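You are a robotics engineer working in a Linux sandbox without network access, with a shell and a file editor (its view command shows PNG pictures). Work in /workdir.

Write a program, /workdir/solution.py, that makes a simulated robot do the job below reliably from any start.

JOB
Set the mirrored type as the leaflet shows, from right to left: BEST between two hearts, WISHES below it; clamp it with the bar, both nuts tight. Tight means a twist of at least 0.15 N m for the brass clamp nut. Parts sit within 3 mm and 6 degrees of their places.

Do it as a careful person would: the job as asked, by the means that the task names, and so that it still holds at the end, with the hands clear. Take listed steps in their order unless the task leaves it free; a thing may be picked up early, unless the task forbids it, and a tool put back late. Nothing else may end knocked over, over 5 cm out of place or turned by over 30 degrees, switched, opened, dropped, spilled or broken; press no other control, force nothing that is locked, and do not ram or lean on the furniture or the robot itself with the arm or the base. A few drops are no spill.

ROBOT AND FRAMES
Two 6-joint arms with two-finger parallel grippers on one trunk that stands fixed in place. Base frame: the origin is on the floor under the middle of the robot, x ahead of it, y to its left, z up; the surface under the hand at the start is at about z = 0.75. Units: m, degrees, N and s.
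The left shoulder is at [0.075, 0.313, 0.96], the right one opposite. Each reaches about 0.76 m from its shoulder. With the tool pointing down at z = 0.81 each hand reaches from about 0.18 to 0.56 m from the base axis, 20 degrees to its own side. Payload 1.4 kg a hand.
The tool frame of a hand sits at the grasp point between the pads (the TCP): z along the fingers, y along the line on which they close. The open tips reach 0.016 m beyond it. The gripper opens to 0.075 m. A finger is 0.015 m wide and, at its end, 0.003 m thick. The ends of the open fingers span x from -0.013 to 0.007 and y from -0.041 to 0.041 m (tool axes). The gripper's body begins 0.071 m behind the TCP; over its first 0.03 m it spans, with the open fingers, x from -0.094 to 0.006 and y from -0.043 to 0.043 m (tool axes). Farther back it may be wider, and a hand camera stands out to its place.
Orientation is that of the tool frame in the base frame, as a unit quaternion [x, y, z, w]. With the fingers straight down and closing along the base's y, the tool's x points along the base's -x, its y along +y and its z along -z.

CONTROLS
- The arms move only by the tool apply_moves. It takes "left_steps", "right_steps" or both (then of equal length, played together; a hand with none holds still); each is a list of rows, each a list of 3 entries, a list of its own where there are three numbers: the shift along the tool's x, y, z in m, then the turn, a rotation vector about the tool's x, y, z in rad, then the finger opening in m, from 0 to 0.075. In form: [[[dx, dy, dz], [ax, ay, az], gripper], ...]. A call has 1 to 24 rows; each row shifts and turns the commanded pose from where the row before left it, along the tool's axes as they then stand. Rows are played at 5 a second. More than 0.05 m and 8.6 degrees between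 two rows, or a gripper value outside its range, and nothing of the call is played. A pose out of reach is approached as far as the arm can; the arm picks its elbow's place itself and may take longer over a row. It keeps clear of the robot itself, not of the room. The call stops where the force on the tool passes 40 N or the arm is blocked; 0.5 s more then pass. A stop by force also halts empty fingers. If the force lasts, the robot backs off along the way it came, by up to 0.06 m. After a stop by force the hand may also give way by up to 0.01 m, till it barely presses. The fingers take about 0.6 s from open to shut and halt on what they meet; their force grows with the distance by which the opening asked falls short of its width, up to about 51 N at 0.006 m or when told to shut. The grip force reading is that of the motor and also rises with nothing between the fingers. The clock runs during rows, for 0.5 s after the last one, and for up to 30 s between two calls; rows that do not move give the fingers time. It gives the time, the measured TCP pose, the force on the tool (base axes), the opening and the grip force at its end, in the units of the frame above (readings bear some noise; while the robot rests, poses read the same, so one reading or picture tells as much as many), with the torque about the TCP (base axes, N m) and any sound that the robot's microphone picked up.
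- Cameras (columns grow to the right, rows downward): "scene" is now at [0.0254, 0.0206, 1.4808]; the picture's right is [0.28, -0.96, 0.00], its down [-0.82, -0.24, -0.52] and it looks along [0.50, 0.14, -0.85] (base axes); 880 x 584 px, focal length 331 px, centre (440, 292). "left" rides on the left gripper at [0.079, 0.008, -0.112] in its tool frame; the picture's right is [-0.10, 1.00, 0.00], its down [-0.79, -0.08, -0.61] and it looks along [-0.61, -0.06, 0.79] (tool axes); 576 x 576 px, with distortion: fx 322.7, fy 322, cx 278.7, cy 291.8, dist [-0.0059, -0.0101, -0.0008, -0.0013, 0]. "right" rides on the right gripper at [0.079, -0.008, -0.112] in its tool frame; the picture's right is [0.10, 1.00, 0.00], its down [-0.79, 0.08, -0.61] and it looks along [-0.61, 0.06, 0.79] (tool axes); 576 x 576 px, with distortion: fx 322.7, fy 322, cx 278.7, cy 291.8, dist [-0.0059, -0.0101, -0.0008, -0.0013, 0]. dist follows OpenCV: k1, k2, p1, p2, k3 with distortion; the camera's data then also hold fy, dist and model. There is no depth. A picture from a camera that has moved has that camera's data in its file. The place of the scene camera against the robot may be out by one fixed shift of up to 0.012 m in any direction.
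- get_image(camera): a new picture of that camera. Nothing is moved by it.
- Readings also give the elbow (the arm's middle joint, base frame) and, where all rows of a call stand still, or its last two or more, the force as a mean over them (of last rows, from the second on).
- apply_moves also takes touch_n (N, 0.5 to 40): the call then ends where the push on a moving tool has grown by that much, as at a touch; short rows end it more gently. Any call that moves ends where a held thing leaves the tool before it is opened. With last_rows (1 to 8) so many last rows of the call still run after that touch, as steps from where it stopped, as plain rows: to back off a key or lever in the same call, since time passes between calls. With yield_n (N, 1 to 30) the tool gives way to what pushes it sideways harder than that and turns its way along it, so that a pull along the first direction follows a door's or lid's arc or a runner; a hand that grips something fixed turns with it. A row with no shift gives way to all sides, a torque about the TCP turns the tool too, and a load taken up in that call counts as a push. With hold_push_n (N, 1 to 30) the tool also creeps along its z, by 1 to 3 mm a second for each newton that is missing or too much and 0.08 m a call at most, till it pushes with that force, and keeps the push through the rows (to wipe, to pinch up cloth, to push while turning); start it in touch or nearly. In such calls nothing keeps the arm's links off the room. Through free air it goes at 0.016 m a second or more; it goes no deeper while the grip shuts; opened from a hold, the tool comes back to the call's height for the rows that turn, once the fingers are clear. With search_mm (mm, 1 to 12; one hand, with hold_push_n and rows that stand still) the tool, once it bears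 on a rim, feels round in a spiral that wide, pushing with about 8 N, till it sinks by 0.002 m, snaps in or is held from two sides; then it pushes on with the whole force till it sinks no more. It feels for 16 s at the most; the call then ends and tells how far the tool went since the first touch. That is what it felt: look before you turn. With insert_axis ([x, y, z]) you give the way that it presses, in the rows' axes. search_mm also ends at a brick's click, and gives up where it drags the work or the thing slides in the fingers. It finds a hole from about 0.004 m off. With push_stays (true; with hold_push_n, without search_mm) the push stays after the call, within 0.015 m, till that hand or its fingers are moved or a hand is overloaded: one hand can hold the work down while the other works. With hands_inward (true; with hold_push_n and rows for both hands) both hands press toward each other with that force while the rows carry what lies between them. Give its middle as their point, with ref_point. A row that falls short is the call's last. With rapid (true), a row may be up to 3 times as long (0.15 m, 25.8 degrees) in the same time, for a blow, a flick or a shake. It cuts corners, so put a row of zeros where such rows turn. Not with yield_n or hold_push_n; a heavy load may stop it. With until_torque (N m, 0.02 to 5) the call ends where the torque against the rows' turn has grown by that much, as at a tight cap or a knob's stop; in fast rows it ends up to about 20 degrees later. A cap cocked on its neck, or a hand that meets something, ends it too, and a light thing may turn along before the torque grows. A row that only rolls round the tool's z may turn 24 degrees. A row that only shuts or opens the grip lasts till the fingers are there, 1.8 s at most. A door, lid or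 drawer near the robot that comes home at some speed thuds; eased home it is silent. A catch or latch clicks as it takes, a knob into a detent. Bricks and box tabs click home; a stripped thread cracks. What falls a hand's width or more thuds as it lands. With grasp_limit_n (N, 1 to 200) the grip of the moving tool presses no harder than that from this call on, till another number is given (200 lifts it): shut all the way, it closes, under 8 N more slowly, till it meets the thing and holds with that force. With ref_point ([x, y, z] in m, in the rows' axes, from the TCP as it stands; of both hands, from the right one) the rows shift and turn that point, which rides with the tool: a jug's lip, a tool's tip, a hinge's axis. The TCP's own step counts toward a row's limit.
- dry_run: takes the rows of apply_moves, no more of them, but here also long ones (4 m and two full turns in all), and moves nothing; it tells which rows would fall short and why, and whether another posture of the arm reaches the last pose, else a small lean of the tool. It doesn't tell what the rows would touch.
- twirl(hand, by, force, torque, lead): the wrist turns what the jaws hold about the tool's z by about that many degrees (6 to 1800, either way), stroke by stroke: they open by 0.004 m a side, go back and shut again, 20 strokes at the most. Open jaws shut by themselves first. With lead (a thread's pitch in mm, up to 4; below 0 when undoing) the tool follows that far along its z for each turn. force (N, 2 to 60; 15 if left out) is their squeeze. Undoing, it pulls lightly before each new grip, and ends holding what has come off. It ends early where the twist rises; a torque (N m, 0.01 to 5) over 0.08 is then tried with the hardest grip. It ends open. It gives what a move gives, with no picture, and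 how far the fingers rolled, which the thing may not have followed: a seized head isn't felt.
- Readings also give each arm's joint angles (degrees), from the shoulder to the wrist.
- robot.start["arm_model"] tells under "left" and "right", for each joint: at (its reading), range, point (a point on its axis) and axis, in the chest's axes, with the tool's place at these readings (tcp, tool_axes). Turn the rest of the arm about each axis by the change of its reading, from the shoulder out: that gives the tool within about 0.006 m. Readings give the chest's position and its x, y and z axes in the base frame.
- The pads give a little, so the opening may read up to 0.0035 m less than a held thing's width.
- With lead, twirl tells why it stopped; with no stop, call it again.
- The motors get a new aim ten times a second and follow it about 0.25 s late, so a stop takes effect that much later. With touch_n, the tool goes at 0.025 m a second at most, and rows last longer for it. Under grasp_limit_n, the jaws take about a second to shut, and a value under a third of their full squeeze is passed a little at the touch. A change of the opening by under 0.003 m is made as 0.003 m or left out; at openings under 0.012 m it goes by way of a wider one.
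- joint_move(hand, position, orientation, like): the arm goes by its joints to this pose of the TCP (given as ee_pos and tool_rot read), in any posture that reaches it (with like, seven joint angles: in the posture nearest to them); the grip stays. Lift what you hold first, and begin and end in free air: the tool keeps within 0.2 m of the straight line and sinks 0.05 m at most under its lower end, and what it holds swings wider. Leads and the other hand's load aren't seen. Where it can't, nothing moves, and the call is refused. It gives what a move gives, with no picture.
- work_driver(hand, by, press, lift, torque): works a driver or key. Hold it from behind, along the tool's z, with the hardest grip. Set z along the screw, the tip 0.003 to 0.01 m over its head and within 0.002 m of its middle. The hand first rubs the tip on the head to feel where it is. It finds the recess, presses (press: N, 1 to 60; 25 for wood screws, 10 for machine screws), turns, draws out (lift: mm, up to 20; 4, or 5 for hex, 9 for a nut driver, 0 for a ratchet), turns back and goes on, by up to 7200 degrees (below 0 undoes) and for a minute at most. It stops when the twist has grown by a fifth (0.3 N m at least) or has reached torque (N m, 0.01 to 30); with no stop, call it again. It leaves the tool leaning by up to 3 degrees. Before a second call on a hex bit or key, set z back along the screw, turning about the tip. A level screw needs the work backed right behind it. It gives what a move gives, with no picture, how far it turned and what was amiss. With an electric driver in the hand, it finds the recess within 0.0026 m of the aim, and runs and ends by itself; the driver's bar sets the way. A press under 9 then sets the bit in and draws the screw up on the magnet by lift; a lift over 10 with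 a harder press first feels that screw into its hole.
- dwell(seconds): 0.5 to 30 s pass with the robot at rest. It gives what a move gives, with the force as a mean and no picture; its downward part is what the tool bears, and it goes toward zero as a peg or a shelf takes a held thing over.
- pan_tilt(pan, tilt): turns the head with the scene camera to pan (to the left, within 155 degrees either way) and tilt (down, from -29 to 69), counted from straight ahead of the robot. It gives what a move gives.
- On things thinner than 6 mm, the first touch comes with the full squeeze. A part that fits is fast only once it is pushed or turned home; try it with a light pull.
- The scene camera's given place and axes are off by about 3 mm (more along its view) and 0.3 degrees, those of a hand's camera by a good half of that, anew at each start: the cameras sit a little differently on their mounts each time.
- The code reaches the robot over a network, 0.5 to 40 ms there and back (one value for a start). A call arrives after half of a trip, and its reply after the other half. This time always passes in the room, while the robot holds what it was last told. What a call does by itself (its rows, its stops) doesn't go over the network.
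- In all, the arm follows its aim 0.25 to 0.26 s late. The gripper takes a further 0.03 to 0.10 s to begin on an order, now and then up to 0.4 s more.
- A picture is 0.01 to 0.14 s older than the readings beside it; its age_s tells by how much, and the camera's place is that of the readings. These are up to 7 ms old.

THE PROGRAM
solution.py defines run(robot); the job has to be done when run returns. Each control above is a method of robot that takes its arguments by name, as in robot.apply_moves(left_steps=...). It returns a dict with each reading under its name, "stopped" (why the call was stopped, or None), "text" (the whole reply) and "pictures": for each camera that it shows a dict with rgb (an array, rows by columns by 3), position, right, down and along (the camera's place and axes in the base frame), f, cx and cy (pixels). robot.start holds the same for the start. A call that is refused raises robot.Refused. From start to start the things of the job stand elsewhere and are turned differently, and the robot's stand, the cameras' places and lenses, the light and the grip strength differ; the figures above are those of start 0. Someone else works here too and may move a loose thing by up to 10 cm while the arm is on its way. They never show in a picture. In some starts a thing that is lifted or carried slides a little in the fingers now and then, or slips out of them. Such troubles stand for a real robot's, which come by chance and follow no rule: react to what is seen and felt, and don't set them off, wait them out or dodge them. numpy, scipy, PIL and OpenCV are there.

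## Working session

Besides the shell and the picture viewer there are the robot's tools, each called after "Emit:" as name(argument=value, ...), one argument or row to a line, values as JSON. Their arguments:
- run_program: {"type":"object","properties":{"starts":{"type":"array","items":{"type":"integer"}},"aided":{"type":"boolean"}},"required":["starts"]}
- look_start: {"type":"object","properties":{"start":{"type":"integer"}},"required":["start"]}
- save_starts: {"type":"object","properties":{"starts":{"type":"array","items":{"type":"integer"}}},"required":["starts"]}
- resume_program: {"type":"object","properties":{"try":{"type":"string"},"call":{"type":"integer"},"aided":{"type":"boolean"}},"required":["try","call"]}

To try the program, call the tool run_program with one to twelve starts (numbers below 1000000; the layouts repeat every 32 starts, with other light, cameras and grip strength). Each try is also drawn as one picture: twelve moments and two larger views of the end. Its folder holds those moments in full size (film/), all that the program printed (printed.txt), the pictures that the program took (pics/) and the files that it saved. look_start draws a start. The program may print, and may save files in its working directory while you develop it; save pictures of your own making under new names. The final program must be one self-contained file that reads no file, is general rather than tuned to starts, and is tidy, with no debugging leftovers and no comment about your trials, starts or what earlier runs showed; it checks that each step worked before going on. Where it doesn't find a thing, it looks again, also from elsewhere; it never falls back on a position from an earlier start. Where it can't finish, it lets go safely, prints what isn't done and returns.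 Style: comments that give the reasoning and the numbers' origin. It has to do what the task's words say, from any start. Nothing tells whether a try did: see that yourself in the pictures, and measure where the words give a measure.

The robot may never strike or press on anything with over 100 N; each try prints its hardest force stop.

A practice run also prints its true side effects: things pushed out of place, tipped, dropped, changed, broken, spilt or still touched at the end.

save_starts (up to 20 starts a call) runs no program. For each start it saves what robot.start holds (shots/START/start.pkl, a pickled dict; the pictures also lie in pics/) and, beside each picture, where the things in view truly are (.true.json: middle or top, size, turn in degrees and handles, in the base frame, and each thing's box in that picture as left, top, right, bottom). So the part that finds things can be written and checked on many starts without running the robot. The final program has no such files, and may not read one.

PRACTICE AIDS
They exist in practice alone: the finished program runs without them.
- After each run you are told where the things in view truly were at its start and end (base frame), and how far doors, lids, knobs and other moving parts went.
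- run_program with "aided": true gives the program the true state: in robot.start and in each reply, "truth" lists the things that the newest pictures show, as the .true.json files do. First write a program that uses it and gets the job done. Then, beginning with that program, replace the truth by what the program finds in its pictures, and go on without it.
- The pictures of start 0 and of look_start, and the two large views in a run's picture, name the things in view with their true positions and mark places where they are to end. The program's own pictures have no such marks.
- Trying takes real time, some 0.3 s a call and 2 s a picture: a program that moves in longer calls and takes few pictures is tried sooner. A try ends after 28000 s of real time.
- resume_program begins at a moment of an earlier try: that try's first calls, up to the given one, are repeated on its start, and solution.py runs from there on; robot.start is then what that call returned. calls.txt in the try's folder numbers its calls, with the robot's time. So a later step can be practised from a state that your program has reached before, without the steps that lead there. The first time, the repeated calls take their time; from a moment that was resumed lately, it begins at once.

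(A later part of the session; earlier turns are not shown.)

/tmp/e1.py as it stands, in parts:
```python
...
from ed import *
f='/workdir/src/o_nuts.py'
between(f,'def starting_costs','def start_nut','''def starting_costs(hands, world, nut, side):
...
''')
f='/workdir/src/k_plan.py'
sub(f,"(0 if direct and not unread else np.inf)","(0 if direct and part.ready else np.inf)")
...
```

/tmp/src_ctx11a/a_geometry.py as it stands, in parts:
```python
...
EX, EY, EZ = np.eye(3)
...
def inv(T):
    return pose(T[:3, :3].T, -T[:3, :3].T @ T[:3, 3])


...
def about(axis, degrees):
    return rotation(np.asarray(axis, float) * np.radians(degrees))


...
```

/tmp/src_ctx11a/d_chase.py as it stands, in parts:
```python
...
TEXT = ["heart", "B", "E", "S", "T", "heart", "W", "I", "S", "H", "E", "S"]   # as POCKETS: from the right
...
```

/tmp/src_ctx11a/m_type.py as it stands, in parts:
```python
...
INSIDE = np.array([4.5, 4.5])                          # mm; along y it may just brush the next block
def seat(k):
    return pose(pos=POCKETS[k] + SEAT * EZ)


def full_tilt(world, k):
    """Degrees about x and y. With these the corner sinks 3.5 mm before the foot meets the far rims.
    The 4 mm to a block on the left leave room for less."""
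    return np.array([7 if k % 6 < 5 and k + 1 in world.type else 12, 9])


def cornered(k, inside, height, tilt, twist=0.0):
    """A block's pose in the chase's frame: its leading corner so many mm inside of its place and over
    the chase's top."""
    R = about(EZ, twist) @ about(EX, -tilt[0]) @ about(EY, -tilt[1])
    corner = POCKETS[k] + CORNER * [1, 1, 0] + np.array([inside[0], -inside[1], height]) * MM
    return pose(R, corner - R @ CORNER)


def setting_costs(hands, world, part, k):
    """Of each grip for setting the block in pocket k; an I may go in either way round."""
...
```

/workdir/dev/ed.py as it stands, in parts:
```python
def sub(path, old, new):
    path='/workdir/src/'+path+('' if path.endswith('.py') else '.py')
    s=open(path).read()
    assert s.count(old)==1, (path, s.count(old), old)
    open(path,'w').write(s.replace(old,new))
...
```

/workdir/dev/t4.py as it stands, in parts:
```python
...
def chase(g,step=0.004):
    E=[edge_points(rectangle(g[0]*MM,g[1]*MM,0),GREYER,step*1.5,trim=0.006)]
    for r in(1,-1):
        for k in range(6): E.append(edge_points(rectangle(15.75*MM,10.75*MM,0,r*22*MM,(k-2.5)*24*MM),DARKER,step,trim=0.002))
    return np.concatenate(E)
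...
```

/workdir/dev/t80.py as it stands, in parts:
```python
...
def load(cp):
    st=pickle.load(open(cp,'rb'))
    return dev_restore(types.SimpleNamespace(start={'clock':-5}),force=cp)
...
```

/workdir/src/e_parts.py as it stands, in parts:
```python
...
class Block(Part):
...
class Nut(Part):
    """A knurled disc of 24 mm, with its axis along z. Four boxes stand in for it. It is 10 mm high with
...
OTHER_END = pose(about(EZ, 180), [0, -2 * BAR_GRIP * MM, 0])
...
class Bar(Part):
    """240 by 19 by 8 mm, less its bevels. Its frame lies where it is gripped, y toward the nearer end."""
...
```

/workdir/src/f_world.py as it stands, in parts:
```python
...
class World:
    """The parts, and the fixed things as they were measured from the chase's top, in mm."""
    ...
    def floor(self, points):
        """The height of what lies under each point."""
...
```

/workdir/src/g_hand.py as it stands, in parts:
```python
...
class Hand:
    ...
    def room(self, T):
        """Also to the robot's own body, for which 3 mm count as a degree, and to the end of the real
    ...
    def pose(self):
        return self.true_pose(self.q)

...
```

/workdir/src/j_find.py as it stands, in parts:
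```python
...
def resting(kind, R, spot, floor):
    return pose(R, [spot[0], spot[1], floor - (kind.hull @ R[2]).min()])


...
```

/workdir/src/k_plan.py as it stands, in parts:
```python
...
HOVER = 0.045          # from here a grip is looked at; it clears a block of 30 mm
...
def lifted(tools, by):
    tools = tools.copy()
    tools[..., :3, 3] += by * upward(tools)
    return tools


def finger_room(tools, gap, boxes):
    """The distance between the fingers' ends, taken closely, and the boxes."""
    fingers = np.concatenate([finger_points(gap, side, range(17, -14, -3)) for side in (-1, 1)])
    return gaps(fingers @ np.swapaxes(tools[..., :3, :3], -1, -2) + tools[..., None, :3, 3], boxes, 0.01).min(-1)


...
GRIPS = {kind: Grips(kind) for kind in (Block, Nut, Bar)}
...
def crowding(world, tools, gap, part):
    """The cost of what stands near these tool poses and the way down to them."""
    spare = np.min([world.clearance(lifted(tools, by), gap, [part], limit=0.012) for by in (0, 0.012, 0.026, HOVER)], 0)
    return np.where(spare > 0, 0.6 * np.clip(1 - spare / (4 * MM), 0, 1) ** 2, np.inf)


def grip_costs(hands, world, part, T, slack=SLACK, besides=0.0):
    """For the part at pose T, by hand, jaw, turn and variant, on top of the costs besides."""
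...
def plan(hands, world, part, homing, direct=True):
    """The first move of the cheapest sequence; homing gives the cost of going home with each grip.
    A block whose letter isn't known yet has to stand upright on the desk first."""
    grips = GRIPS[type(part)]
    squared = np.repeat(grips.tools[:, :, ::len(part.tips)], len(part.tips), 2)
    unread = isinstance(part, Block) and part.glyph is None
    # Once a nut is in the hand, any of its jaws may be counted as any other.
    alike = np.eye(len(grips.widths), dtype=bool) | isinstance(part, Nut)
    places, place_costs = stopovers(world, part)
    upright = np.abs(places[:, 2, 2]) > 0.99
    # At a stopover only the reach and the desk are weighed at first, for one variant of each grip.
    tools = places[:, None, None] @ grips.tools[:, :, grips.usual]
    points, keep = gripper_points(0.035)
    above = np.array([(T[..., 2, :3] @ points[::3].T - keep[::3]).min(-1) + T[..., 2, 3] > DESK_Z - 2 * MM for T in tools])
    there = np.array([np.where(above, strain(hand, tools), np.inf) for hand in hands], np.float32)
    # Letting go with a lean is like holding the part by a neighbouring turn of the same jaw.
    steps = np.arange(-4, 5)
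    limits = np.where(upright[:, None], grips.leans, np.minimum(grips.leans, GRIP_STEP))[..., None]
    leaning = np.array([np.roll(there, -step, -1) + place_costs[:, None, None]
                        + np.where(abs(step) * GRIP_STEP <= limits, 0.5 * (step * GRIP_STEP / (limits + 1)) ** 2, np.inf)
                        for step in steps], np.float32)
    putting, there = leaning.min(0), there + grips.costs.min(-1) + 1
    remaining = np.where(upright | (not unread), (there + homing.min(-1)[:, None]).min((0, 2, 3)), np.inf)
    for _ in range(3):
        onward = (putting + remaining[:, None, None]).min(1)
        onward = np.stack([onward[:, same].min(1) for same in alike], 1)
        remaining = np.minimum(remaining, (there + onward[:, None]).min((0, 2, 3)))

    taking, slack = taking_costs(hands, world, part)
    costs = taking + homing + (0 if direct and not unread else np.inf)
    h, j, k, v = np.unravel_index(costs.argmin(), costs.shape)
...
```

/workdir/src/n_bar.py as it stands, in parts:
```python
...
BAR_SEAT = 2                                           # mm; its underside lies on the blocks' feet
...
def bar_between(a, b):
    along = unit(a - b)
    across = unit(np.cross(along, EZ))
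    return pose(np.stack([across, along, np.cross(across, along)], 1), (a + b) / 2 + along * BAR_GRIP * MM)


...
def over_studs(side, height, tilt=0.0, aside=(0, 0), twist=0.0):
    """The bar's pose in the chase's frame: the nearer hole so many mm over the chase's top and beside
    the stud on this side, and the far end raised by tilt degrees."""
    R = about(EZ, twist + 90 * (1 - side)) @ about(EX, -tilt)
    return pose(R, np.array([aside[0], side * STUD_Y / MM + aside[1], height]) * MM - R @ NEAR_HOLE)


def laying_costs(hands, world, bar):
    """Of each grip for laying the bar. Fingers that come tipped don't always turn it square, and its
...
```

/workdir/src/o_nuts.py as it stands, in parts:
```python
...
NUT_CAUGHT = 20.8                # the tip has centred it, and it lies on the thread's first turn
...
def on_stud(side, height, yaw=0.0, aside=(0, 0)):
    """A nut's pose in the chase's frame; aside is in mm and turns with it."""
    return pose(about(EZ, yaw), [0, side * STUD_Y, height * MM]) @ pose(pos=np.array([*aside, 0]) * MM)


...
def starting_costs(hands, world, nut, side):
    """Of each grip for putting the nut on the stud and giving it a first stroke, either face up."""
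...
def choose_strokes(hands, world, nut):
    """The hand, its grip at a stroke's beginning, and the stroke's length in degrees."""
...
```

```bash
cd /workdir && sed -i "s#f='/workdir/src/#f='#" /tmp/e1.py && cat >> /tmp/e1.py <<'EOF'
f='k_plan.py'
sub(f,'''    A block whose letter isn't known yet has to stand upright on the desk first."""''','''    Only a block whose letter is known may go home from another stance than upright."""''')
sub(f,'''    unread = isinstance(part, Block) and part.glyph is None
''','')
sub(f,"np.where(upright | (not unread), ","np.where(upright | (part.glyph is not None), ")
EOF
python3 /tmp/e1.py && sed -n 25,100p src/o_nuts.py; cat dev/t56.py; cat dev/t82.py; cat dev/t80.py
```

```text
def arc(start, end):
    """The turns of a stroke's rows, the first being that of its beginning."""
    return np.linspace(start, end, int(abs(end - start) / 7.6) + 2)


def starting_costs(hands, world, nut, side):
    """Of each grip for putting the nut on the stud and giving it a first stroke."""
    T = world.chase @ on_stud(side, NUT_CAUGHT)
    costs = grip_costs(hands, world, nut, T) + 1.5 * obliqueness(hands[0], T @ GRIPS[Nut].tools) ** 2
    return strokes(costs).min((0, 2), keepdims=True)[0] + 0 * GRIPS[Nut].widths[:, None, None]


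def start_nut(hand, world, side):
    """Puts the nut over the stud and gives it a first stroke."""
    nut = hand.part
    hand.grip = pose(about(EZ, -heading(hand.grip[:3, 0]))) @ hand.grip      # the nut's x now points to the camera
    tools = np.array([world.chase @ on_stud(side, NUT_CAUGHT, yaw) @ hand.grip for yaw in range(0, 360, JAW_STEP)])
    costs = strokes((strain(hand, tools) + crowding(world, tools, hand.width + SLACK, nut))[None])[:, 0]
    if not np.isfinite(costs.min()):
        raise Failure("there is no room to put the nut on")
    steps, first = np.unravel_index(costs.argmin(), costs.shape)
    first, length = first * JAW_STEP, (steps + 1) * JAW_STEP
    dbg('   first stroke', first, length, costs.min())

    def tool(height, turn, aside=(0, 0)):
        return world.seen @ on_stud(side, height, first - turn, aside) @ hand.grip

    def pressing(push, *where):
        return hand.bearing(tool(*where), apply(world.seen, [0, side * STUD_Y, STUD_HEIGHT * MM]), -push * EZ)

    def place(T):
        return (inv(world.seen @ on_stud(side, 0, first)) @ T @ inv(hand.grip))[:3, 3] / MM

    def note_(tag):
        rel = inv(world.seen) @ hand.pose @ inv(hand.grip)
        dbg('   ' + tag, (rel[:3, 3] - [0, side * STUD_Y, 0]) * 1000, rel[:3, 2], '%.1f' % heading(rel[:3, 0]), hand.opening, hand.reply[hand.name + '_ft_torque'], truth(hand, 'nut'), hand.reply.get('sound'))

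    hand.travel(tool(NUT_START + 25, 0), world)
    missed, slant = [], obliqueness(hand, tool(NUT_START, 0))
    for _ in range(10):
        aside = next_aim(missed, (1.2 + 1.5 * slant, 1.2))
        for height in (16, 9):
            hand.steer(tool(NUT_START + height, 0, aside))
        view = hand.look()
        dbg('   held', check_held(hand, view, world))
        see_chase(view, world, hand)
        hand.steer(tool(NUT_START + 3, 0, aside))
        note_('hover')
        hand.play([pressing(push, NUT_START + height, 0, aside) for height, push in ((1, 0), (-1, 0), (-2, 1), (-3, 2), (-3, 2.5))])
        note_('land')
        landing = hand.pose
        try:
            hand.play([pressing(2.5, NUT_START - 3, turn, aside) for turn in arc(0, length)[1:]])
            note_('forth')
            # A nut that has taken the thread doesn't follow a light pull. The joints' friction eats 5 to 11 mm
            # of that, so it is longer where the nut seems to have stayed on the tip.
            turned, pull = hand.pose, 13 * MM if place(hand.pose)[2] < NUT_CAUGHT + 1.4 else 20 * MM
            hand.go(hand.biased(shifted(turned, pull * EZ)), shift=0.005)
        except Failure:
            let_go(hand, hand.width)      # it may be on its thread by now, and must not be pulled at
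            raise
        note_('pull')
        if hand.pose[2, 3] < turned[2, 3] + 0.27 * pull:
            break
        hand.play(hand.line(hand.aim, hand.biased(tool(NUT_START + 20, length)), 0.01)
                  + [hand.joints(hand.biased(tool(NUT_START + 25, turn)))[0] for turn in arc(length, 0)[1:]])
        if place(turned)[2] < NUT_CAUGHT - 2:
            hand.grip = nut.weigh(-8) @ hand.grip
            raise Failure("the nut slides over the thread, so it is upside down")
        if place(turned)[2] > NUT_CAUGHT + 1.4:
            feel_range(hand, place(landing)[2] - NUT_START)
        missed.append(place(landing)[:2])
        dbg('   aim', aside, missed[-1])
    else:
        raise Failure("the nut didn't go onto its stud")
    early = place(landing)[2] < (NUT_START + NUT_CAUGHT) / 2      # else it caught somewhere along the stroke
from lib import *
import lib,types
from t35 import offline_hands
lib.dbg=print
for run in ['014_start'+a for a in sys.argv[1:]] or SURVEYS:
    R,C,TR=dataset(run);V=[mkview(r) for r in R];W=World(C);hands=offline_hands(run)
    W.parts.append(Bar(C@bar_between(np.array([.096,.12,0]),np.array([.096,-.12,0]))))
    sp=desk_grid(C,(-.23,.16),(-.39,.39));l=apply(inv(C),sp);sp=sp[~((l[:,0]>.11)&(l[:,1]>.15))]
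    t0=time.time();f=discover(V,W,sp);out=[];t1=time.time()
    false=[(p.name,round(p.merit,2)) for p in f if min(np.linalg.norm(t['p']-p.pose[:3,3]) for t in TR)>.008]
    missed=[t['short'] for t in TR if min(np.linalg.norm(t['p']-p.pose[:3,3]) for p in f)>.008]
    for p in W.parts:
        if isinstance(p,Block) and p.glyph is None:
            t=min(TR,key=lambda t:np.linalg.norm(t['p']-p.pose[:3,3]));p.glyph=t['short'].upper() if len(t['short'])==1 else t['short']
    job=Job.__new__(Job);job.world=W;job.hands=hands
    def bring(parts,homing,direct):
        m=plan(hands,W,parts[0],homing(parts[0]),direct);out.append('fetch%s%.1f'%(parts[0].glyph,m.cost));
        if m.stopover is not None: parts[0].pose=m.stopover
        else: parts[0].merit=0
    job.bring=bring
    while not job.fetch(): pass
    n=0
    for k in range(12):
        s=''
        for _ in range(5):
            c=[p for p in W.parts if p.glyph==TEXT[k] and not p.home];n+=len(c)
            if not c: s+='none';break
            m,p=min(((plan(hands,W,p,setting_costs(hands,W,p,k)),p) for p in c),key=lambda m:m[0].cost)
            if not np.isfinite(m.cost): s+='INF';W.parts.remove(p);break
            s+='%s%.1f'%(m.hand.name[0],m.cost)+('F' if abs(m.width-.0298)<1e-5 else '')
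            if m.stopover is None: p.pose=C@seat(k);p.home=True;p.pocket=k;s+='(%d)'%np.degrees(np.arcsin(obliqueness(m.hand,C@cornered(k,INSIDE,0,(12,9))@m.grip)));break
            p.pose=m.stopover
        out.append(s)
    print(run,C[:2,3],len(f),'false',false,'missed',missed,'%.1fs %.2fs'%(t1-t0,(time.time()-t1)/n),' '.join(out),flush=True)
from t80 import *
job=load('/workdir/runs/029_start18/cp_fill1.pkl');H=job.hands
rng=np.random.default_rng(0)
def feas(xy,verbose=True):
    C=pose(pos=[*xy,CHASE_Z]);W=World(C);out=[]
    bar=Bar(C@bar_between(np.array([.096,.12,0]),np.array([.096,-.12,0])));W.parts.append(bar)
    for k in range(12):
        p=Block(np.eye(4));p.glyph=TEXT[k]
        c=setting_costs(H,W,p,k);h,j,t,v=np.unravel_index(c.argmin(),c.shape)
        z=(seat(k)@GRIPS[Block].tools[j,t,v])[:3,2]
        out.append('%s%.1f/%d'%('LR'[h],c.min(),np.isfinite(c).sum())+'(%d)'%round(np.degrees(np.arcsin(z[1]))))
        p.pose=W.chase@seat(k);p.home=True;p.pocket=k;W.parts.append(p)
    s=''
    for _ in range(4):
        costs=[]
        for _ in range(2):
            bar.pose = bar.pose @ OTHER_END
            costs.append((grip_costs(H,W, bar, bar.pose) + laying_costs(H,W, bar)).min())
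        bar.pose = bar.pose @ OTHER_END if costs[0] < costs[1] else bar.pose
        m=plan(H,W,bar,laying_costs(H,W,bar));s+='%s%.1f '%(m.hand.name[0],m.cost)
        if m.stopover is None: break
        bar.pose=m.stopover
    out.append('| bar '+s)
    bar.pose=C@over_studs(1,BAR_SEAT);bar.home=True
    for side in (-1,1):
        n=Nut(C@on_stud(side,NUT_CAUGHT));n.side=side
        c=starting_costs(H,W,n,side)
        try: h,g,l=choose_strokes(H,W,n);out.append('nut %.1f %s %d'%(c.min(),h.name[0],l))
        except Failure: out.append('nut %.1f NONE'%c.min())
    print(xy,' '.join(out),flush=True)
if __name__=='__main__':
    for h in H: h.errors=np.zeros(18)
    for x in (.505,.555):
        for y in (-.11,-.06,-.01,.04,.09): feas((x,y))
from lib import *
import lib,types
lib.dbg=print
exec(open('devlog.py').read().split('def dev_restore')[1].join(['def dev_restore','']).replace("pickle.dump(dict(C=st['C']),open('C.pkl','wb'))","pass"))
_JOB=[]
def load(cp):
    st=pickle.load(open(cp,'rb'))
    return dev_restore(types.SimpleNamespace(start={'clock':-5}),force=cp)
if __name__=='__main__':
    job=load('/workdir/runs/029_start18/cp_fill1.pkl');W=job.world;H=job.hands
    print(W.chase[:3,3],[np.degrees(h.errors[:6]).round(1) for h in H])
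    for k in range(2,12):
        p=Block(np.eye(4));p.glyph=TEXT[k]
        c=setting_costs(H,W,p,k)
        print(k,TEXT[k],[ (np.isfinite(c[h]).sum(), round(c[h].min(),2)) for h in range(2)])
        p.pose=W.chase@seat(k);p.home=True;p.pocket=k;W.parts.append(p)
```

```bash
cd /workdir/dev && cat > t110.py <<'EOF'
from t80 import *
def chain(job,nut,side):
    W,H=job.world,job.hands;s=''
    for _ in range(6):
        t=time.time();m=plan(H,W,nut,starting_costs(H,W,nut,side))
        if not np.isfinite(m.cost): s+='INF';break
        s+='%s%.1f(take %d, %.1fs) '%(m.hand.name[0],m.cost,np.degrees(np.arccos(-(nut.pose@m.approach)[2,2])),time.time()-t)
        if m.stopover is None: s+='home';break
        s+='put z%.1f lean %d@%s; '%(m.stopover[2,2],np.degrees(np.arccos(min(1,abs((m.release@inv(m.stopover))[2,2])))),((inv(W.chase)@m.stopover)[:2,3]*1000).round().astype(int).tolist())
        nut.pose=m.stopover
    return s
for run in ['033_start18','033_start36','033_start54','033_start35']:
    import glob
    cp=[f for f in ('/workdir/runs/%s/cp_bar.pkl'%run,'/workdir/runs/%s/cp_type.pkl'%run) if os.path.exists(f)][0]
    job=load(cp);W=job.world
    nuts=[p for p in W.parts if isinstance(p,Nut)]
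    for nut in nuts:
        P=nut.pose.copy();print(run,((inv(W.chase)@P)[:3,3]*1000).round())
        for name,R in (('up',np.eye(3)),('down',about(EX,180)),('rim0',about(EX,90)),('rim90',about(EZ,90)@about(EX,90)),('rim200',about(EZ,200)@about(EX,90))):
            for side in (-1,1):
                nut.pose=resting(Nut,R,P[:3,3],W.floor(P[:3,3]));nut.evidence=3
                print('   ',name,side,chain(job,nut,side),flush=True)
        nut.pose=P;break
EOF
(python3 t110.py > /tmp/t110.txt 2>&1 &) ; time python3 t82.py; cat /tmp/t110.txt
```

```text
(0.505, -0.11) R0.1/162(0) R0.1/59(10) R0.1/62(10) R0.2/52(20) R0.2/43(20) R0.4/47(30) R0.0/184(0) R0.0/172(0) R0.0/88(0) R0.0/88(0) R0.1/83(0) R0.1/82(10) | bar r3.4  nut 0.8 r 150 nut 1.6 r 120
(0.505, -0.06) R0.1/132(10) R0.2/43(20) R0.3/46(20) R0.4/47(30) R0.4/38(30) R0.7/47(30) R0.0/158(0) R0.0/160(0) R0.1/85(0) R0.1/82(10) R0.2/75(10) R0.2/70(20) | bar r3.3  nut 1.0 r 150 nut 1.3 l 150
(0.505, -0.01) R0.2/96(20) R0.4/38(30) R0.4/42(30) R0.8/47(30) R1.1/61(40) L1.0/72(-20) R0.1/133(10) R0.1/142(-10) R0.2/77(10) R0.2/68(20) R0.4/67(30) R0.4/78(30) | bar r3.4  nut 1.0 r 150 nut 1.0 l 150
(0.505, 0.04) R0.4/66(30) R0.8/38(30) R1.1/60(40) L0.9/82(-20) L0.6/100(-20) L0.4/95(-10) R0.2/112(20) R0.2/120(-20) R0.4/69(30) R0.4/90(30) L0.6/103(-10) L0.5/96(-20) | bar l3.3  nut 1.1 r 150 nut 1.0 l 150
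(0.505, 0.09) R0.8/93(40) L0.9/77(-20) L0.7/91(-10) L0.3/105(-20) L0.2/116(-10) L0.1/108(-10) R0.4/113(20) R0.4/140(-30) L0.6/91(-10) L0.4/106(-20) L0.2/123(-20) L0.1/104(-10) | bar l3.3  nut 1.4 r 135 nut 0.9 l 150
(0.555, -0.11) R0.3/68(20) R1.4/9(40) R1.5/9(40) R1.6/9(40) R2.0/2(40) R2.1/3(50) R0.1/152(10) R0.1/116(-10) R0.2/48(10) R0.2/49(20) R0.4/37(20) R0.4/44(30) | bar r7.4  nut 1.1 r 150 nut 2.0 l 120
(0.555, -0.06) R0.5/40(20) R1.7/9(40) R1.9/3(50) R2.0/3(50) R2.9/1(50) L2.3/14(-50) R0.2/119(10) R0.2/76(-20) R0.4/39(20) R0.4/41(30) R0.5/35(30) R1.1/47(40) | bar r7.7  nut 1.3 r 150 nut 1.8 l 120
(0.555, -0.01) R0.9/20(30) R2.0/3(50) R2.3/3(50) L2.3/13(-50) L1.4/30(-30) L1.8/15(-50) R0.3/92(20) R0.4/62(-30) R0.6/37(30) R1.1/44(40) R1.2/60(40) L0.9/72(-20) | bar r8.7  nut 1.4 r 135 nut 1.6 l 135
(0.555, 0.04) R1.4/13(50) L5.6/2(-50) L2.4/19(-30) L1.8/23(-50) L0.6/40(-30) L0.8/34(-20) R0.5/61(30) R1.1/64(-40) L1.2/54(-30) L0.9/82(-20) L0.6/96(-20) L0.4/93(-20) | bar l7.8  nut 1.7 r 120 nut 1.3 l 120
(0.555, 0.09) L1.9/27(-30) L1.9/18(-30) L1.7/31(-30) L0.7/44(-20) L0.4/51(-30) L0.5/47(-20) R0.8/72(40) L0.8/122(20) L0.6/81(-20) L0.3/105(-20) L0.2/113(-10) L0.1/100(-10) | bar l7.4  nut 1.9 r 120 nut 1.1 l 150
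033_start18 [   1. -275.   -7.]
    up -1 r3.2(take 19, 0.5s) home
    up 1 r4.2(take 0, 0.5s) put z1.0 lean 0@[-150, 0]; l3.8(take 30, 0.7s) home
    down -1 r5.6(take 39, 0.5s) put z0.0 lean 0@[-120, 120]; l3.7(take 29, 0.5s) put z1.0 lean 29@[-180, 150]; r3.2(take 19, 0.7s) home
    down 1 r6.1(take 39, 0.5s) put z0.0 lean 0@[-120, 120]; l4.2(take 29, 0.4s) put z1.0 lean 29@[-180, 150]; l3.8(take 29, 0.6s) home
    rim0 -1 r4.0(take 9, 0.5s) put z1.0 lean 30@[-120, -210]; r3.2(take 19, 0.6s) home
    rim0 1 r4.5(take 9, 0.4s) put z1.0 lean 30@[-180, -150]; l3.8(take 30, 0.6s) home
    rim90 -1 r4.9(take 10, 0.4s) put z0.0 lean 0@[-180, -150]; r3.8(take 20, 0.6s) put z1.0 lean 20@[-150, 0]; r3.2(take 20, 0.7s) home
    rim90 1 r5.4(take 10, 0.3s) put z0.0 lean 0@[-180, -150]; r4.3(take 20, 0.5s) put z1.0 lean 20@[-150, 0]; l3.8(take 30, 0.7s) home
    rim200 -1 r3.7(take 30, 0.4s) put z1.0 lean 29@[-180, -60]; r3.2(take 19, 0.7s) home
    rim200 1 r4.2(take 30, 0.4s) put z1.0 lean 30@[-180, 150]; l3.8(take 30, 0.6s) home
033_start36 [-194. -241.  -16.]
    up -1 r3.2(take 19, 0.6s) home
    up 1 r3.3(take 0, 0.7s) put z1.0 lean 0@[-180, -60]; l2.7(take 10, 0.7s) home
    down -1 r5.9(take 29, 0.6s) put z0.0 lean 9@[-120, 120]; l3.9(take 9, 0.4s) put z1.0 lean 30@[-120, -210]; r3.2(take 19, 0.6s) home
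    down 1 r5.6(take 29, 0.6s) put z0.0 lean 9@[-120, 120]; l3.5(take 9, 0.5s) put z1.0 lean 30@[-120, -120]; l2.7(take 10, 0.7s) home
    rim0 -1 r3.9(take 30, 0.5s) put z1.0 lean 29@[-180, -150]; r3.2(take 19, 0.7s) home
real	0m22.608s
user	0m20.537s
sys	0m0.974s
```

```bash
cd /workdir/dev && cat > t111.py <<'EOF'
from t80 import *
import glob
def feas(H,C):
    W=World(C);out=[]
    bar=Bar(C@bar_between(np.array([.096,.12,0]),np.array([.096,-.12,0])));W.parts.append(bar)
    for k in range(12):
        p=Block(np.eye(4));p.glyph=TEXT[k]
        c=setting_costs(H,W,p,k);h,j,t,v=np.unravel_index(c.argmin(),c.shape)
        out.append('%s%.1f/%d'%('LR'[h],c.min(),np.isfinite(c).sum()))
        p.pose=W.chase@seat(k);p.home=True;p.pocket=k;W.parts.append(p)
    s=''
    for _ in range(4):
        costs=[]
        for _ in range(2):
            bar.pose = bar.pose @ OTHER_END
            costs.append((grip_costs(H,W, bar, bar.pose) + laying_costs(H,W, bar)).min())
        bar.pose = bar.pose @ OTHER_END if costs[0] < costs[1] else bar.pose
        m=plan(H,W,bar,laying_costs(H,W,bar));s+='%s%.1f(%d) '%(m.hand.name[0],m.cost,np.isfinite(grip_costs(H,W,bar,bar.pose)).sum())
        if m.stopover is None: break
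        bar.pose=m.stopover
    out.append('| bar '+s)
    bar.pose=C@over_studs(1,BAR_SEAT);bar.home=True
    for side in (-1,1):
        n=Nut(C@on_stud(side,NUT_CAUGHT));n.side=side
        c=starting_costs(H,W,n,side)
        try: h,g,l=choose_strokes(H,W,n);out.append('nut %.1f %s %d'%(c.min(),h.name[0],l))
        except Failure: out.append('nut %.1f NONE'%c.min())
    return ' '.join(out)
if __name__=='__main__':
  for cp in sorted(glob.glob('/workdir/runs/03[23]_*/cp_survey.pkl')):
    job=load(cp);C=job.world.chase.copy()
    xy=CH[np.argmin(np.linalg.norm(CH-C[:2,3],axis=1))] if 'CH' in globals() else None
    CH=np.array([(.455,.04),(.505,.04),(.505,-.01),(.505,-.11),(.505,.09),(.455,.09),(.555,-.06)])
    xy=CH[np.argmin(np.linalg.norm(CH-C[:2,3],axis=1))]
    C[:2,3]+=np.array([.555,-.06])-xy
    print(cp.split('/')[-2],feas(job.hands,C),flush=True)
EOF
time python3 t111.py 2>&1 | grep -v restored; tail -n +17 /tmp/t110.txt | cut -c1-200 | grep -c INF; sed -n 1,110p ../src/m_type.py
```

```text
032_start18 R0.6/40 R1.7/9 R1.9/3 R2.0/3 R2.9/1 L2.3/11 R0.2/106 R0.2/70 R0.4/39 R0.4/39 R0.6/35 R1.1/44 | bar r7.8(8)  nut 1.3 r 150 nut 1.8 l 120
032_start20 R0.6/40 R1.7/9 R1.9/3 R2.0/3 R2.9/1 Linf/0 R0.2/115 R0.2/64 R0.4/38 R0.4/33 R0.6/35 R1.1/32 | bar r7.7(9)  nut 1.3 r 150 nut 1.8 l 120
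032_start21 R0.6/40 R1.8/9 R1.9/3 R2.1/3 R3.0/1 L2.4/9 R0.2/118 R0.2/70 R0.4/39 R0.4/39 R0.6/35 R1.1/43 | bar r8.5(6)  nut 1.3 r 150 nut 1.8 l 120
032_start23 R0.8/40 R1.9/4 R2.0/3 R2.2/3 R3.1/1 L3.0/4 R0.2/112 R0.3/62 R0.4/38 R0.5/37 R0.7/35 R1.1/38 | bar r8.6(5)  nut 1.3 r 120 nut 1.8 l 120
032_start25 R0.4/40 R1.5/9 R1.8/9 R1.9/3 R2.7/1 R2.6/3 R0.1/116 R0.2/86 R0.3/38 R0.4/43 R0.5/35 R0.9/38 | bar r7.5(9)  nut 1.3 r 150 nut 1.8 l 120
032_start26 R0.7/40 R1.9/7 R2.0/3 R2.1/3 R3.1/1 L2.3/11 R0.2/121 R0.2/64 R0.4/40 R0.4/37 R0.6/35 R1.1/41 | bar r8.5(6)  nut 1.3 r 120 nut 1.8 l 120
032_start27 R0.5/40 R1.6/9 R1.9/3 R2.0/3 R2.9/1 L2.2/14 R0.2/120 R0.2/78 R0.4/39 R0.4/44 R0.5/35 R1.1/47 | bar r7.7(9)  nut 1.3 r 150 nut 1.8 l 120
032_start28 R0.5/40 R1.5/9 R1.8/9 R1.9/3 R2.7/1 R2.6/3 R0.1/99 R0.2/82 R0.3/38 R0.4/38 R0.5/35 R0.9/37 | bar r7.6(9)  nut 1.3 r 150 nut 1.9 l 120
032_start29 R0.9/33 R2.0/3 R2.1/3 R2.3/3 R3.2/1 L2.4/11 R0.2/119 R0.3/60 R0.4/38 R0.4/37 R0.7/35 R1.1/39 | bar r8.6(4)  nut 1.3 r 120 nut 1.8 l 120
032_start31 R1.3/17 R2.3/3 R2.4/3 R2.6/3 L4.6/1 L2.2/11 R0.2/110 R0.4/60 R0.4/37 R0.5/37 R1.0/35 R1.1/39 | bar r8.8(4)  nut 1.3 r 120 nut 1.8 l 120
033_start18 R0.6/40 R1.7/9 R1.9/3 R2.0/3 R2.9/1 L2.3/11 R0.2/106 R0.2/70 R0.4/39 R0.4/39 R0.6/35 R1.1/44 | bar r7.8(8)  nut 1.3 r 150 nut 1.8 l 120
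033_start30 R0.7/40 R1.9/6 R2.0/3 R2.1/3 R3.1/1 Linf/0 R0.2/115 R0.3/60 R0.4/38 R0.4/34 R0.7/35 R1.1/32 | bar r8.5(6)  nut 1.3 r 120 nut 1.8 l 120
033_start35 R1.2/17 R2.2/3 R2.3/3 R2.5/3 Linf/0 Linf/0 R0.2/98 R0.4/56 R0.4/38 R0.5/28 R0.9/35 R1.1/29 | bar r8.8(4)  nut 1.3 r 120 nut 1.8 l 120
033_start36 R1.9/1 Linf/0 Linf/0 Linf/0 Linf/0 L2.3/11 R0.3/88 R0.5/58 R0.5/28 R0.8/37 R1.1/27 R1.3/39 | bar r9.3(2)  nut 1.4 r 120 nut 1.8 l 120
033_start41 R0.6/40 R1.7/9 R1.9/3 R2.0/3 R2.9/1 L2.4/9 R0.2/117 R0.2/72 R0.4/38 R0.4/40 R0.6/35 R1.1/43 | bar r7.8(8)  nut 1.3 r 150 nut 1.8 l 120
033_start42 R0.9/26 R2.1/3 R2.1/3 R2.3/3 R3.3/1 Linf/0 R0.2/115 R0.3/60 R0.4/38 R0.5/33 R0.8/35 R1.1/30 | bar r8.6(4)  nut 1.3 r 120 nut 1.8 l 120
033_start48 R0.7/40 R1.9/7 R2.0/3 R2.1/3 R3.0/1 L2.4/10 R0.2/118 R0.2/66 R0.4/39 R0.4/38 R0.6/35 R1.1/40 | bar r8.5(6)  nut 1.3 r 120 nut 1.8 l 120
033_start50 R0.6/40 R1.7/9 R1.9/3 R2.0/3 R2.9/1 L2.3/14 R0.2/105 R0.2/76 R0.4/38 R0.4/41 R0.5/35 R1.1/44 | bar r7.7(9)  nut 1.3 r 150 nut 1.8 l 120
033_start54 R0.7/40 R1.9/7 R2.0/3 R2.1/3 R3.1/1 L2.4/9 R0.2/118 R0.3/64 R0.5/38 R0.5/37 R0.6/35 R1.1/40 | bar r8.5(6)  nut 1.3 r 120 nut 1.8 l 120
033_start56 R0.5/40 R1.6/9 R1.9/5 R2.0/3 R2.8/1 L2.2/14 R0.2/117 R0.2/78 R0.4/39 R0.4/42 R0.5/35 R1.1/47 | bar r7.6(9)  nut 1.3 r 150 nut 1.8 l 120
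0
# ---------------------------------------------------------------- setting the type
# A pocket is only 0.35 mm a side larger than a block's foot, less than the arm can be steered to. So
# the block comes down tilted, with one corner first and some millimetres inside the pocket. It is
# pushed into the pocket's corner, set upright and pressed home. That corner is the near left one:
# the block then leans away from those already set.

SEAT = 9.5 * MM                                        # a set block's middle over the chase's top
CORNER = np.array([-FOOT_HALF, WIDTH_HALF, -15]) * MM
LETTER_PLAY = 1.6                                      # mm; a set letter shows no farther from its place
INSIDE = np.array([4.5, 4.5])                          # mm; along y it may just brush the next block


def seat(k):
    return pose(pos=POCKETS[k] + SEAT * EZ)


def full_tilt(world, k):
    """Degrees about x and y. With these the corner sinks 3.5 mm before the foot meets the far rims.
    The 4 mm to a block on the left leave room for less."""
    return np.array([7 if k % 6 < 5 and k + 1 in world.type else 12, 9])


def cornered(k, inside, height, tilt, twist=0.0):
    """A block's pose in the chase's frame: its leading corner so many mm inside of its place and over
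    the chase's top."""
    R = about(EZ, twist) @ about(EX, -tilt[0]) @ about(EY, -tilt[1])
    corner = POCKETS[k] + CORNER * [1, 1, 0] + np.array([inside[0], -inside[1], height]) * MM
    return pose(R, corner - R @ CORNER)


def setting_costs(hands, world, part, k):
    """Of each grip for setting the block in pocket k; an I may go in either way round."""
    grips, options = GRIPS[Block], []
    across = grips.widths == Block.jaws[0].width * MM      # only across the body is there room for the fingers
    for turn in (np.eye(4), HALF_TURN)[:1 + (part.glyph in ("I", None))]:
        T, besides = world.chase @ seat(k) @ turn, np.full(grips.costs.shape, np.inf)
        # The fingers widen toward the hand, and 3 mm off they would come down on the next block.
        spare = finger_room(T @ grips.tools[across], (2 * BODY_HALF - 6) * MM, world.type_boxes) / MM
        besides[across] = np.where(spare > 1.5, np.clip((4 - spare) / 3, 0, 1), np.inf)
        # Tilted and sunk into the pocket, a hand that leans may come down on the chase.
        tilted, open_to = world.chase @ cornered(k, INSIDE, -5, full_tilt(world, k)) @ turn @ grips.tools, np.isfinite(besides)
        besides[open_to] += 0.3 * np.maximum(0, -world.clearance(tilted[open_to], 2 * BODY_HALF * MM, [part], limit=0.007) / MM)
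        options.append(grip_costs(hands, world, part, T, 6 * MM, besides)
                       + 0.5 * np.array([strain(hand, tilted, 64) for hand in hands]) + 1.2 * obliqueness(hands[0], tilted) ** 6)
    return np.min(options, 0)


def see_chase(view, world, hand):
    """Updates world.seen to what this view shows, and tells whether it showed the chase."""
    filled = list(world.type)
    bodies = [one for k in filled for one in placed(seat(k), Block.shape)]
    bare = chase_edges(2.5 * MM, filled)

    def edges(eye):
        found = [bare(eye)]
        for k in filled:
            block = Block(None)
            block.glyph = TEXT[k]
            own = block.edges(eye - seat(k)[:3, 3])
            found.append(own[own[:, 2] > 0] + np.append(seat(k)[:3, 3], np.zeros(4)))
        found = np.concatenate(found)
        return found[in_sight(found[:, :3], eye, bodies)] if bodies else found

    hidden = world.studs + [one for part in world.parts if not (part.home and isinstance(part, Block)) for one in part.boxes]
    if hand.part is not None:
        hidden += placed(view.tool @ inv(hand.grip), hand.part.shape)
    view, fits = view.without(hidden), []
    # From close by, the fit's radius of 6 pixels is only 2 mm.
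    for shift in sorted(square(4 * MM, 4 * MM) @ [EX, EY], key=np.linalg.norm):
        fits.append(fit_pose([view], edges, shifted(world.seen, shift), loose((3, 3, 1.5), 0.4), (6, 4, 3, 2, 2), world.seen))
        if fits[-1][1] > 0.75:
            break
    T, share, count = max(fits, key=lambda f: f[1])
    dbg('   chase', (T - world.chase)[:3, 3] * 1000, '%.2f' % share, count, len(fits))
    if share > 0.5 and count > 40:
        world.seen = T
    return world.seen is T


def letter_miss(view, T, glyph):
    """How far, in mm, the letter shows from where the pose T puts it; nan where it is hidden."""
    px = view.project(apply(T, FACE))
    if not view.sees(px[LETTER], 1).all():
        return np.nan
    match = letter_match(view.sample(view.smooth[..., 1], px), glyph)
    peak = np.unravel_index(match.argmax(), match.shape) - (np.array(match.shape) - 1) / 2
    return np.hypot(*peak) * FACE_STEP / 4 / MM if match.max() > 0.65 else 9.0


def aligned(views, world, hand):
    """The views that show the chase, with their cameras put so that all show it at one place."""
    kept = [(view, inv(world.seen) @ view.camera) for view in views if see_chase(view, world, hand)]
    for view, camera in kept:
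        view.camera = world.seen @ camera
    return [view for view, _ in kept]


def type_misses(views, world):
    """By pocket. Seen from 30 degrees aside, a block that stands on the rim shows 3.5 mm off."""
    misses = {k: [letter_miss(view, world.seen @ seat(k), TEXT[k]) for view in views] for k in world.type}
    misses = {k: np.nanmedian(seen) for k, seen in misses.items() if np.isfinite(seen).any()}
    dbg('   misses', ' '.join('%d:%.1f' % m for m in misses.items()))
    return misses


def find_displaced(views, world, block):
    """Looks near its pocket for a block that may stand on the rim, lean in it or sit in the next one.
    Between its neighbours only its upper half shows. Returns the support; the block is home if no
    other pose fits clearly better than its seat."""
    home = world.seen @ seat(block.pocket)
real	0m38.738s
user	0m36.171s
sys	0m1.688s
```

```bash
cd /workdir/dev && grep -n "def inverse" -A42 ../src/a_geometry.py | head -70; cat > t112.py <<'EOF'
from t80 import *
CH=np.array([(.455,.04),(.505,.04),(.505,-.01),(.505,-.11),(.505,.09),(.455,.09),(.555,-.06)])
for run,ks in (('032_start20',[5]),('033_start30',[5]),('033_start35',[4,5]),('033_start36',[1,2,3,4]),('033_start42',[5]),('033_start18',[4,5])):
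    job=load('/workdir/runs/%s/cp_survey.pkl'%run);C=job.world.chase.copy();H=job.hands
    xy=CH[np.argmin(np.linalg.norm(CH-C[:2,3],axis=1))];C[:2,3]+=np.array([.555,-.06])-xy
    G=GRIPS[Block];across=G.widths==.022
    for k in ks:
        W=World(C)
        for i in range(k):
            p=Block(C@seat(i));p.glyph=TEXT[i];p.home=True;p.pocket=i;W.parts.append(p)
        T=C@seat(k)@G.tools[across];tl=C@cornered(k,INSIDE,-5,full_tilt(W,k))@G.tools[across]
        ok=np.isfinite(G.costs[across])&(finger_room(T,.016,W.type_boxes)>.0015)
        lean=np.degrees(np.arccos(-T[...,2,2]))
        for h in H:
            s=''
            for L in (40,50,60,70):
                m=ok&(abs(lean-L)<2)
                cr=np.isfinite(crowding(W,T[m],.028,None))
                r=np.array([h.room(T[m]),h.room(lifted(T[m],HOVER))+3,h.room(tl[m])]).T
                r=r[cr]
                s+=' | %d: %s'%(L,r[r.min(1).argmax()].round(1) if len(r) else '-')
            print(run,k,h.name[0],s)
EOF
python3 t112.py | grep -v restored
```

```text
110:def inverse(hand, T):
111-    """Joint angles (elbow up) for tool poses of shape (..., 4, 4), and the room that is left in
112-    degrees to the nearest joint's end or to the stretched arm; below 0 is out of reach."""
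113-    R = T[..., :3, :3]
114-    wrist = T[..., :3, 3] + R @ WRIST_IN_TOOL - ARM_BASE[hand]
115-    q1 = np.arctan2(wrist[..., 1], wrist[..., 0])
116-    out = np.stack([np.cos(q1), np.sin(q1), 0 * q1], -1)
117-    side = np.stack([-np.sin(q1), np.cos(q1), 0 * q1], -1)
118-    z = R[..., 2]
119-    q5 = np.arcsin(np.clip((z * side).sum(-1), -1, 1))
120-    slope = np.arctan2(-(z * out).sum(-1), -z[..., 2])
121-    axis5 = out * np.cos(slope)[..., None] - EZ * np.sin(slope)[..., None]
122-    q6 = np.arctan2(-(R[..., 1] * axis5).sum(-1), -(R[..., 0] * axis5).sum(-1))
123-    r = np.hypot(wrist[..., 0], wrist[..., 1]) + WRIST_LINK * np.sin(slope) - SHOULDER_OUT
124-    h = wrist[..., 2] + WRIST_LINK * np.cos(slope)
125-    fore, span = np.hypot(*FOREARM), np.hypot(r, h)
126-    cosine = (span ** 2 - UPPER_ARM ** 2 - fore ** 2) / (2 * UPPER_ARM * fore)
127-    bend = np.arccos(np.clip(cosine, -1, 0.993))      # it stays 1 mm short of being stretched
128-    q2 = np.arctan2(r, h) - np.arctan2(fore * np.sin(bend), UPPER_ARM + fore * np.cos(bend))
129-    q3 = bend + np.arctan2(FOREARM[1], FOREARM[0])
130-    q = np.stack([q1, q2, q3, slope + np.pi - q2 - q3, q5, q6], -1)
131-    room = np.degrees(np.minimum(q - JOINT_LOW, JOINT_HIGH - q).min(-1))
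132-    # A nearly stretched arm is ill-conditioned: 1 mm of spare span counts as 1 degree of room.
133-    return q, np.minimum(room, (UPPER_ARM + fore - span) / MM)
134-
135-
136-def read_pose(reply, hand):
137-    return pose(Rotation.from_quat(reply[hand + "_tool_rot"]).as_matrix(), reply[hand + "_ee_pos"])
138-
139-
140-def between(a, b, share):
141-    """The pose that lies this share of the way from a to b."""
142-    turn = rotvec(a[:3, :3].T @ b[:3, :3])
143-    return pose(a[:3, :3] @ rotation(turn * share), a[:3, 3] + share * (b[:3, 3] - a[:3, 3]))
032_start20 5 l  | 40: [6.7 6.9 3.2] | 50: [ 5.6  3.3 33.8] | 60: [20.7 20.2 24.6] | 70: -
032_start20 5 r  | 40: [ -8.7 -13.3  -1.7] | 50: [ 9.1  5.6 15.6] | 60: [-193.6 -192.3 -206.8] | 70: -
033_start30 5 l  | 40: [6.7 8.1 3. ] | 50: [ 6.9  4.4 32.7] | 60: [22.1 21.5 23.5] | 70: -
033_start30 5 r  | 40: [-10.4 -14.9  -3. ] | 50: [ 7.1  3.7 14. ] | 60: [-193.9 -192.6 -207. ] | 70: -
033_start35 4 l  | 40: [0.1 1.1 1. ] | 50: [-3.8 -6.  35.1] | 60: [12.8 12.5 26.2] | 70: -
033_start35 4 r  | 40: [ -8.  -12.5   3.1] | 50: [ 7.   3.7 17.8] | 60: [-179.4 -178.  -191.8] | 70: -
033_start35 5 l  | 40: [3.  3.2 3.2] | 50: [ 2.  -0.4 33.5] | 60: [17.  16.5 24.3] | 70: -
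033_start35 5 r  | 40: [-14.7 -19.   -6.3] | 50: [ 2.1 -1.  10.1] | 60: [-195.1 -193.7 -208.1] | 70: -
033_start36 1 l  | 40: [-10.5  -9.7  -9.1] | 50: [-17.1 -18.9  33.9] | 60: - | 70: -
033_start36 1 r  | 40: [-0.6 -5.  18.5] | 50: [ 8.3  4.9 27.6] | 60: - | 70: -
033_start36 2 l  | 40: [-4.5 -3.9 -7.2] | 50: [-7.9 -9.9 39. ] | 60: [11.5 11.5 30.7] | 70: -
033_start36 2 r  | 40: [-4.1 -8.5 12.1] | 50: [ 6.9  3.6 23.1] | 60: [-159.  -157.9 -170.2] | 70: -
033_start36 3 l  | 40: [ 0.5  3.6 -3.6] | 50: [ 0.3 -1.8 37.3] | 60: [18.6 18.4 28.8] | 70: -
033_start36 3 r  | 40: [ -8.8 -13.    4.7] | 50: [ 4.3  1.  17.5] | 60: [-168.2 -167.2 -179.8] | 70: -
033_start36 4 l  | 40: [ 4.   7.1 -0. ] | 50: [ 7.5  5.2 35.6] | 60: [24.3 23.9 26.8] | 70: -
033_start36 4 r  | 40: [-14.2 -18.6  -3.1] | 50: [ 0.9 -2.6 12. ] | 60: [-183.4 -182.3 -195.5] | 70: -
033_start42 5 l  | 40: [6.6 6.7 3.3] | 50: [ 5.6  3.  33.5] | 60: [20.7 20.  24.3] | 70: -
033_start42 5 r  | 40: [-12.1 -16.6  -4. ] | 50: [ 4.9  1.6 12.6] | 60: [-193.3 -192.  -206.2] | 70: -
033_start18 4 l  | 40: [4.6 7.6 0.5] | 50: [ 7.4  5.1 35.1] | 60: [24.  23.6 26.3] | 70: -
033_start18 4 r  | 40: [-1.3 -5.9  8.9] | 50: [14.2 10.7 24.1] | 60: [-176.4 -175.1 -189. ] | 70: -
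033_start18 5 l  | 40: [6.4 9.5 2.7] | 50: [13.3 10.8 33.5] | 60: [26.8 26.1 25. ] | 70: -
033_start18 5 r  | 40: [ -8.3 -12.7  -0.8] | 50: [ 9.   5.7 16.1] | 60: [-192.4 -191.  -205.6] | 70: -
```

```bash
cd /workdir && sed -n 110,205p src/m_type.py
```

```text
    home = world.seen @ seat(block.pocket)
    views = showing(views, home[:3, 3], 6)
    if not views:
        return 0.0
    for view in views:
        trace(view)
    upper = copy.copy(block)
    upper.coarse = np.concatenate([Block.coarse[Block.coarse[:, 2] > 0], LETTER_EDGES[block.glyph][::2]])
    poses = np.array([resting(Block, home[:3, :3] @ about(EZ, turn) @ about(EX, roll) @ about(EY, pitch), home[:3, 3], home[2, 3] - 15 * MM)
                      for turn in (-20, -10, 0, 10, 20) for roll in range(-36, 37, 9) for pitch in range(-20, 21, 10)])
    moves = np.array([(x, y, z) for x, y in square(27, 1.5) if abs(x) < 13 for z in (0, 3, 6)]) * MM
    scores = sweep(views, upper, poses, moves)
    trials = []
    for start, sigma in [(home, loose(0.7, 1))] + [(shifted(poses[k], moves[scores[k].argmax()]), loose(2, 6))
                                                   for k in np.argsort(-scores.max(1))[:8]]:
        trial = copy.copy(block)
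        trial.pose, trial.screens = start, world.type_boxes
        trial.pose = fit_pose(views, trial.edges, start, sigma, (4, 3, 2))[0]
        glyph, _, _, weight = read_letter(trial.pose, views)
        same = glyph == block.glyph or weight < 0.2
        trials.append((same * (support(trial, views) + (0 if trials else 0.06)), trial.pose))
    merit, T = max(trials, key=lambda trial: trial[0])
    block.home = merit > 0.5 and T is trials[0][1]
    block.pose = block.pose if block.home else T
    return merit


# Rows of the push into the corner: force in N, and the corner's aim. Wood on steel has a friction of
# about 1, so a slanting push would stick at the first wall: it goes left first, then toward the robot.
CORNER_PUSH = [((0, 1.5, -3), (4.5, 3)), ((0, 3, -3), (4.5, 0.5)), ((0, 4.5, -3), (4.5, -2)), ((-1, 6, -3), (3.5, -3)),
               ((-2.5, 4.5, -3), (2, -2)), ((-4, 3, -3), (0, -1)), ((-5.5, 2, -3), (-2, 0)), ((-6, 2, -3), (-3, 0)),
               ((-4.5, 4.5, -3), (-1, -1)), ((-4, 4, -3), (0, 0))]
# Rows that set it upright and press it home: force, the corner's height, share of the tilt, twist.
RIGHTING = [((-3, 3, -3), -4, 0.8, 0), ((-3, 3, -3), -4, 0.6, 0), ((-3, 3, -3), -4, 0.4, 0), ((-3, 3, -3), -5, 0.25, 0),
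            ((-2, 2, -4), -5, 0.1, 0), ((-1, 1, -6), -6, 0, 0), ((0, 0, -8), -6, 0, 2), ((0, 0, -8), -6, 0, -2),
            ((0, 0, -10), -6, 0, 0), ((0, 0, -10), -6, 0, 0)] + [((0, 0, -3), -6, 0, 0)] * 3


def set_block(hand, world, k):
    part, tilt = hand.part, full_tilt(world, k)
    if part.glyph == "I":
        tools = np.array([world.chase @ cornered(k, INSIDE, 0, tilt) @ turn @ hand.grip for turn in (np.eye(4), HALF_TURN)])
        costs = strain(hand, tools, 64) + crowding(world, lifted(tools, 4 * MM), hand.width, part)
        hand.grip = HALF_TURN @ hand.grip if costs[1] < costs[0] else hand.grip

    def tool(inside, height):
        return world.seen @ cornered(k, inside, height, tilt) @ hand.grip

    def pressing(force, inside, height, share=1.0, twist=0.0):
        block = world.seen @ cornered(k, inside, height, share * tilt, twist)
        point = apply(block, CORNER * ([1, 1, 1] if share else [0, 0, 1]))
        return hand.bearing(block @ hand.grip, point, world.seen[:3, :3] @ force)

    def corner():
        return (apply(inv(world.seen) @ hand.pose @ inv(hand.grip), CORNER) - POCKETS[k] - CORNER * [1, 1, 0]) / MM

    hand.travel(tool((2, 0), 32), world)
    for aside in ((0, 0), (0, 2), (2, 0), (0, -2), (-1.5, 0)):
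        view = hand.look()
        merit = check_held(hand, view, world)
        see_chase(view, world, hand)
        inside = INSIDE + aside
        # It passes the top of its neighbour, 24 mm high, without coming closer to it.
        hand.steer(tool(inside * [1, 0], 24))
        for where, height in ((inside * [1, 0.2], 13), (inside, 4)):
            if hand.steer(tool(where, height)) > 6 * MM:
                raise Failure(f"something was in the way of the {part.name}")
        dbg('   hover', '%.2f' % merit, (inv(tool(inside, 4)) @ hand.pose)[:3, 3] * 1000)
        note(hand, 'above', world.seen, k)
        hand.play([pressing((0, 0, 0), inside, height) for height in (1, -2, -4, -6, -6.5)])
        note(hand, 'land', world.seen, k)
        if corner()[2] < 0:
            hand.play([pressing(force, where, -3.5) for force, where in CORNER_PUSH])
            note(hand, 'corner', world.seen, k)
            hand.play([pressing(force, (0, 0), *rest) for force, *rest in RIGHTING])
            note(hand, 'press', world.seen, k)
            view = hand.look()
            see_chase(view, world, hand)
            merit = check_held(hand, view, world)
            off = (inv(world.seen @ seat(k)) @ view.tool @ inv(hand.grip))[:3, 3] / MM
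            dbg('   verdict', '%.1f' % corner()[2], off, '%.1f %.2f' % (np.hypot(*off[:2]), merit))
            # On the rim it would stand 6 mm higher, and the next pocket is 24 mm away.
            if off[2] < 2.8 and np.hypot(*off[:2]) < 6:
                break
        # Straight up, and clear of the next block, which friction would lift out.
        here = hand.biased(hand.pose)
        clear = shifted(here, np.clip(-corner()[1] - 1, 0, 4) * MM * EY + 3 * MM * EZ)
        hand.play(hand.line(hand.aim, here) + hand.line(here, clear, 0.003) + hand.line(clear, shifted(clear, 0.03 * EZ), 0.008))
        hand.go(hand.biased(tool((2, 0), 32)))
    else:
        raise Failure(f"the {part.name} didn't go into its pocket")
    part.pose, part.pocket, part.home = world.chase @ seat(k), k, True
    world.parts.append(part)
    let_go(hand, hand.width, 6 * MM)
```

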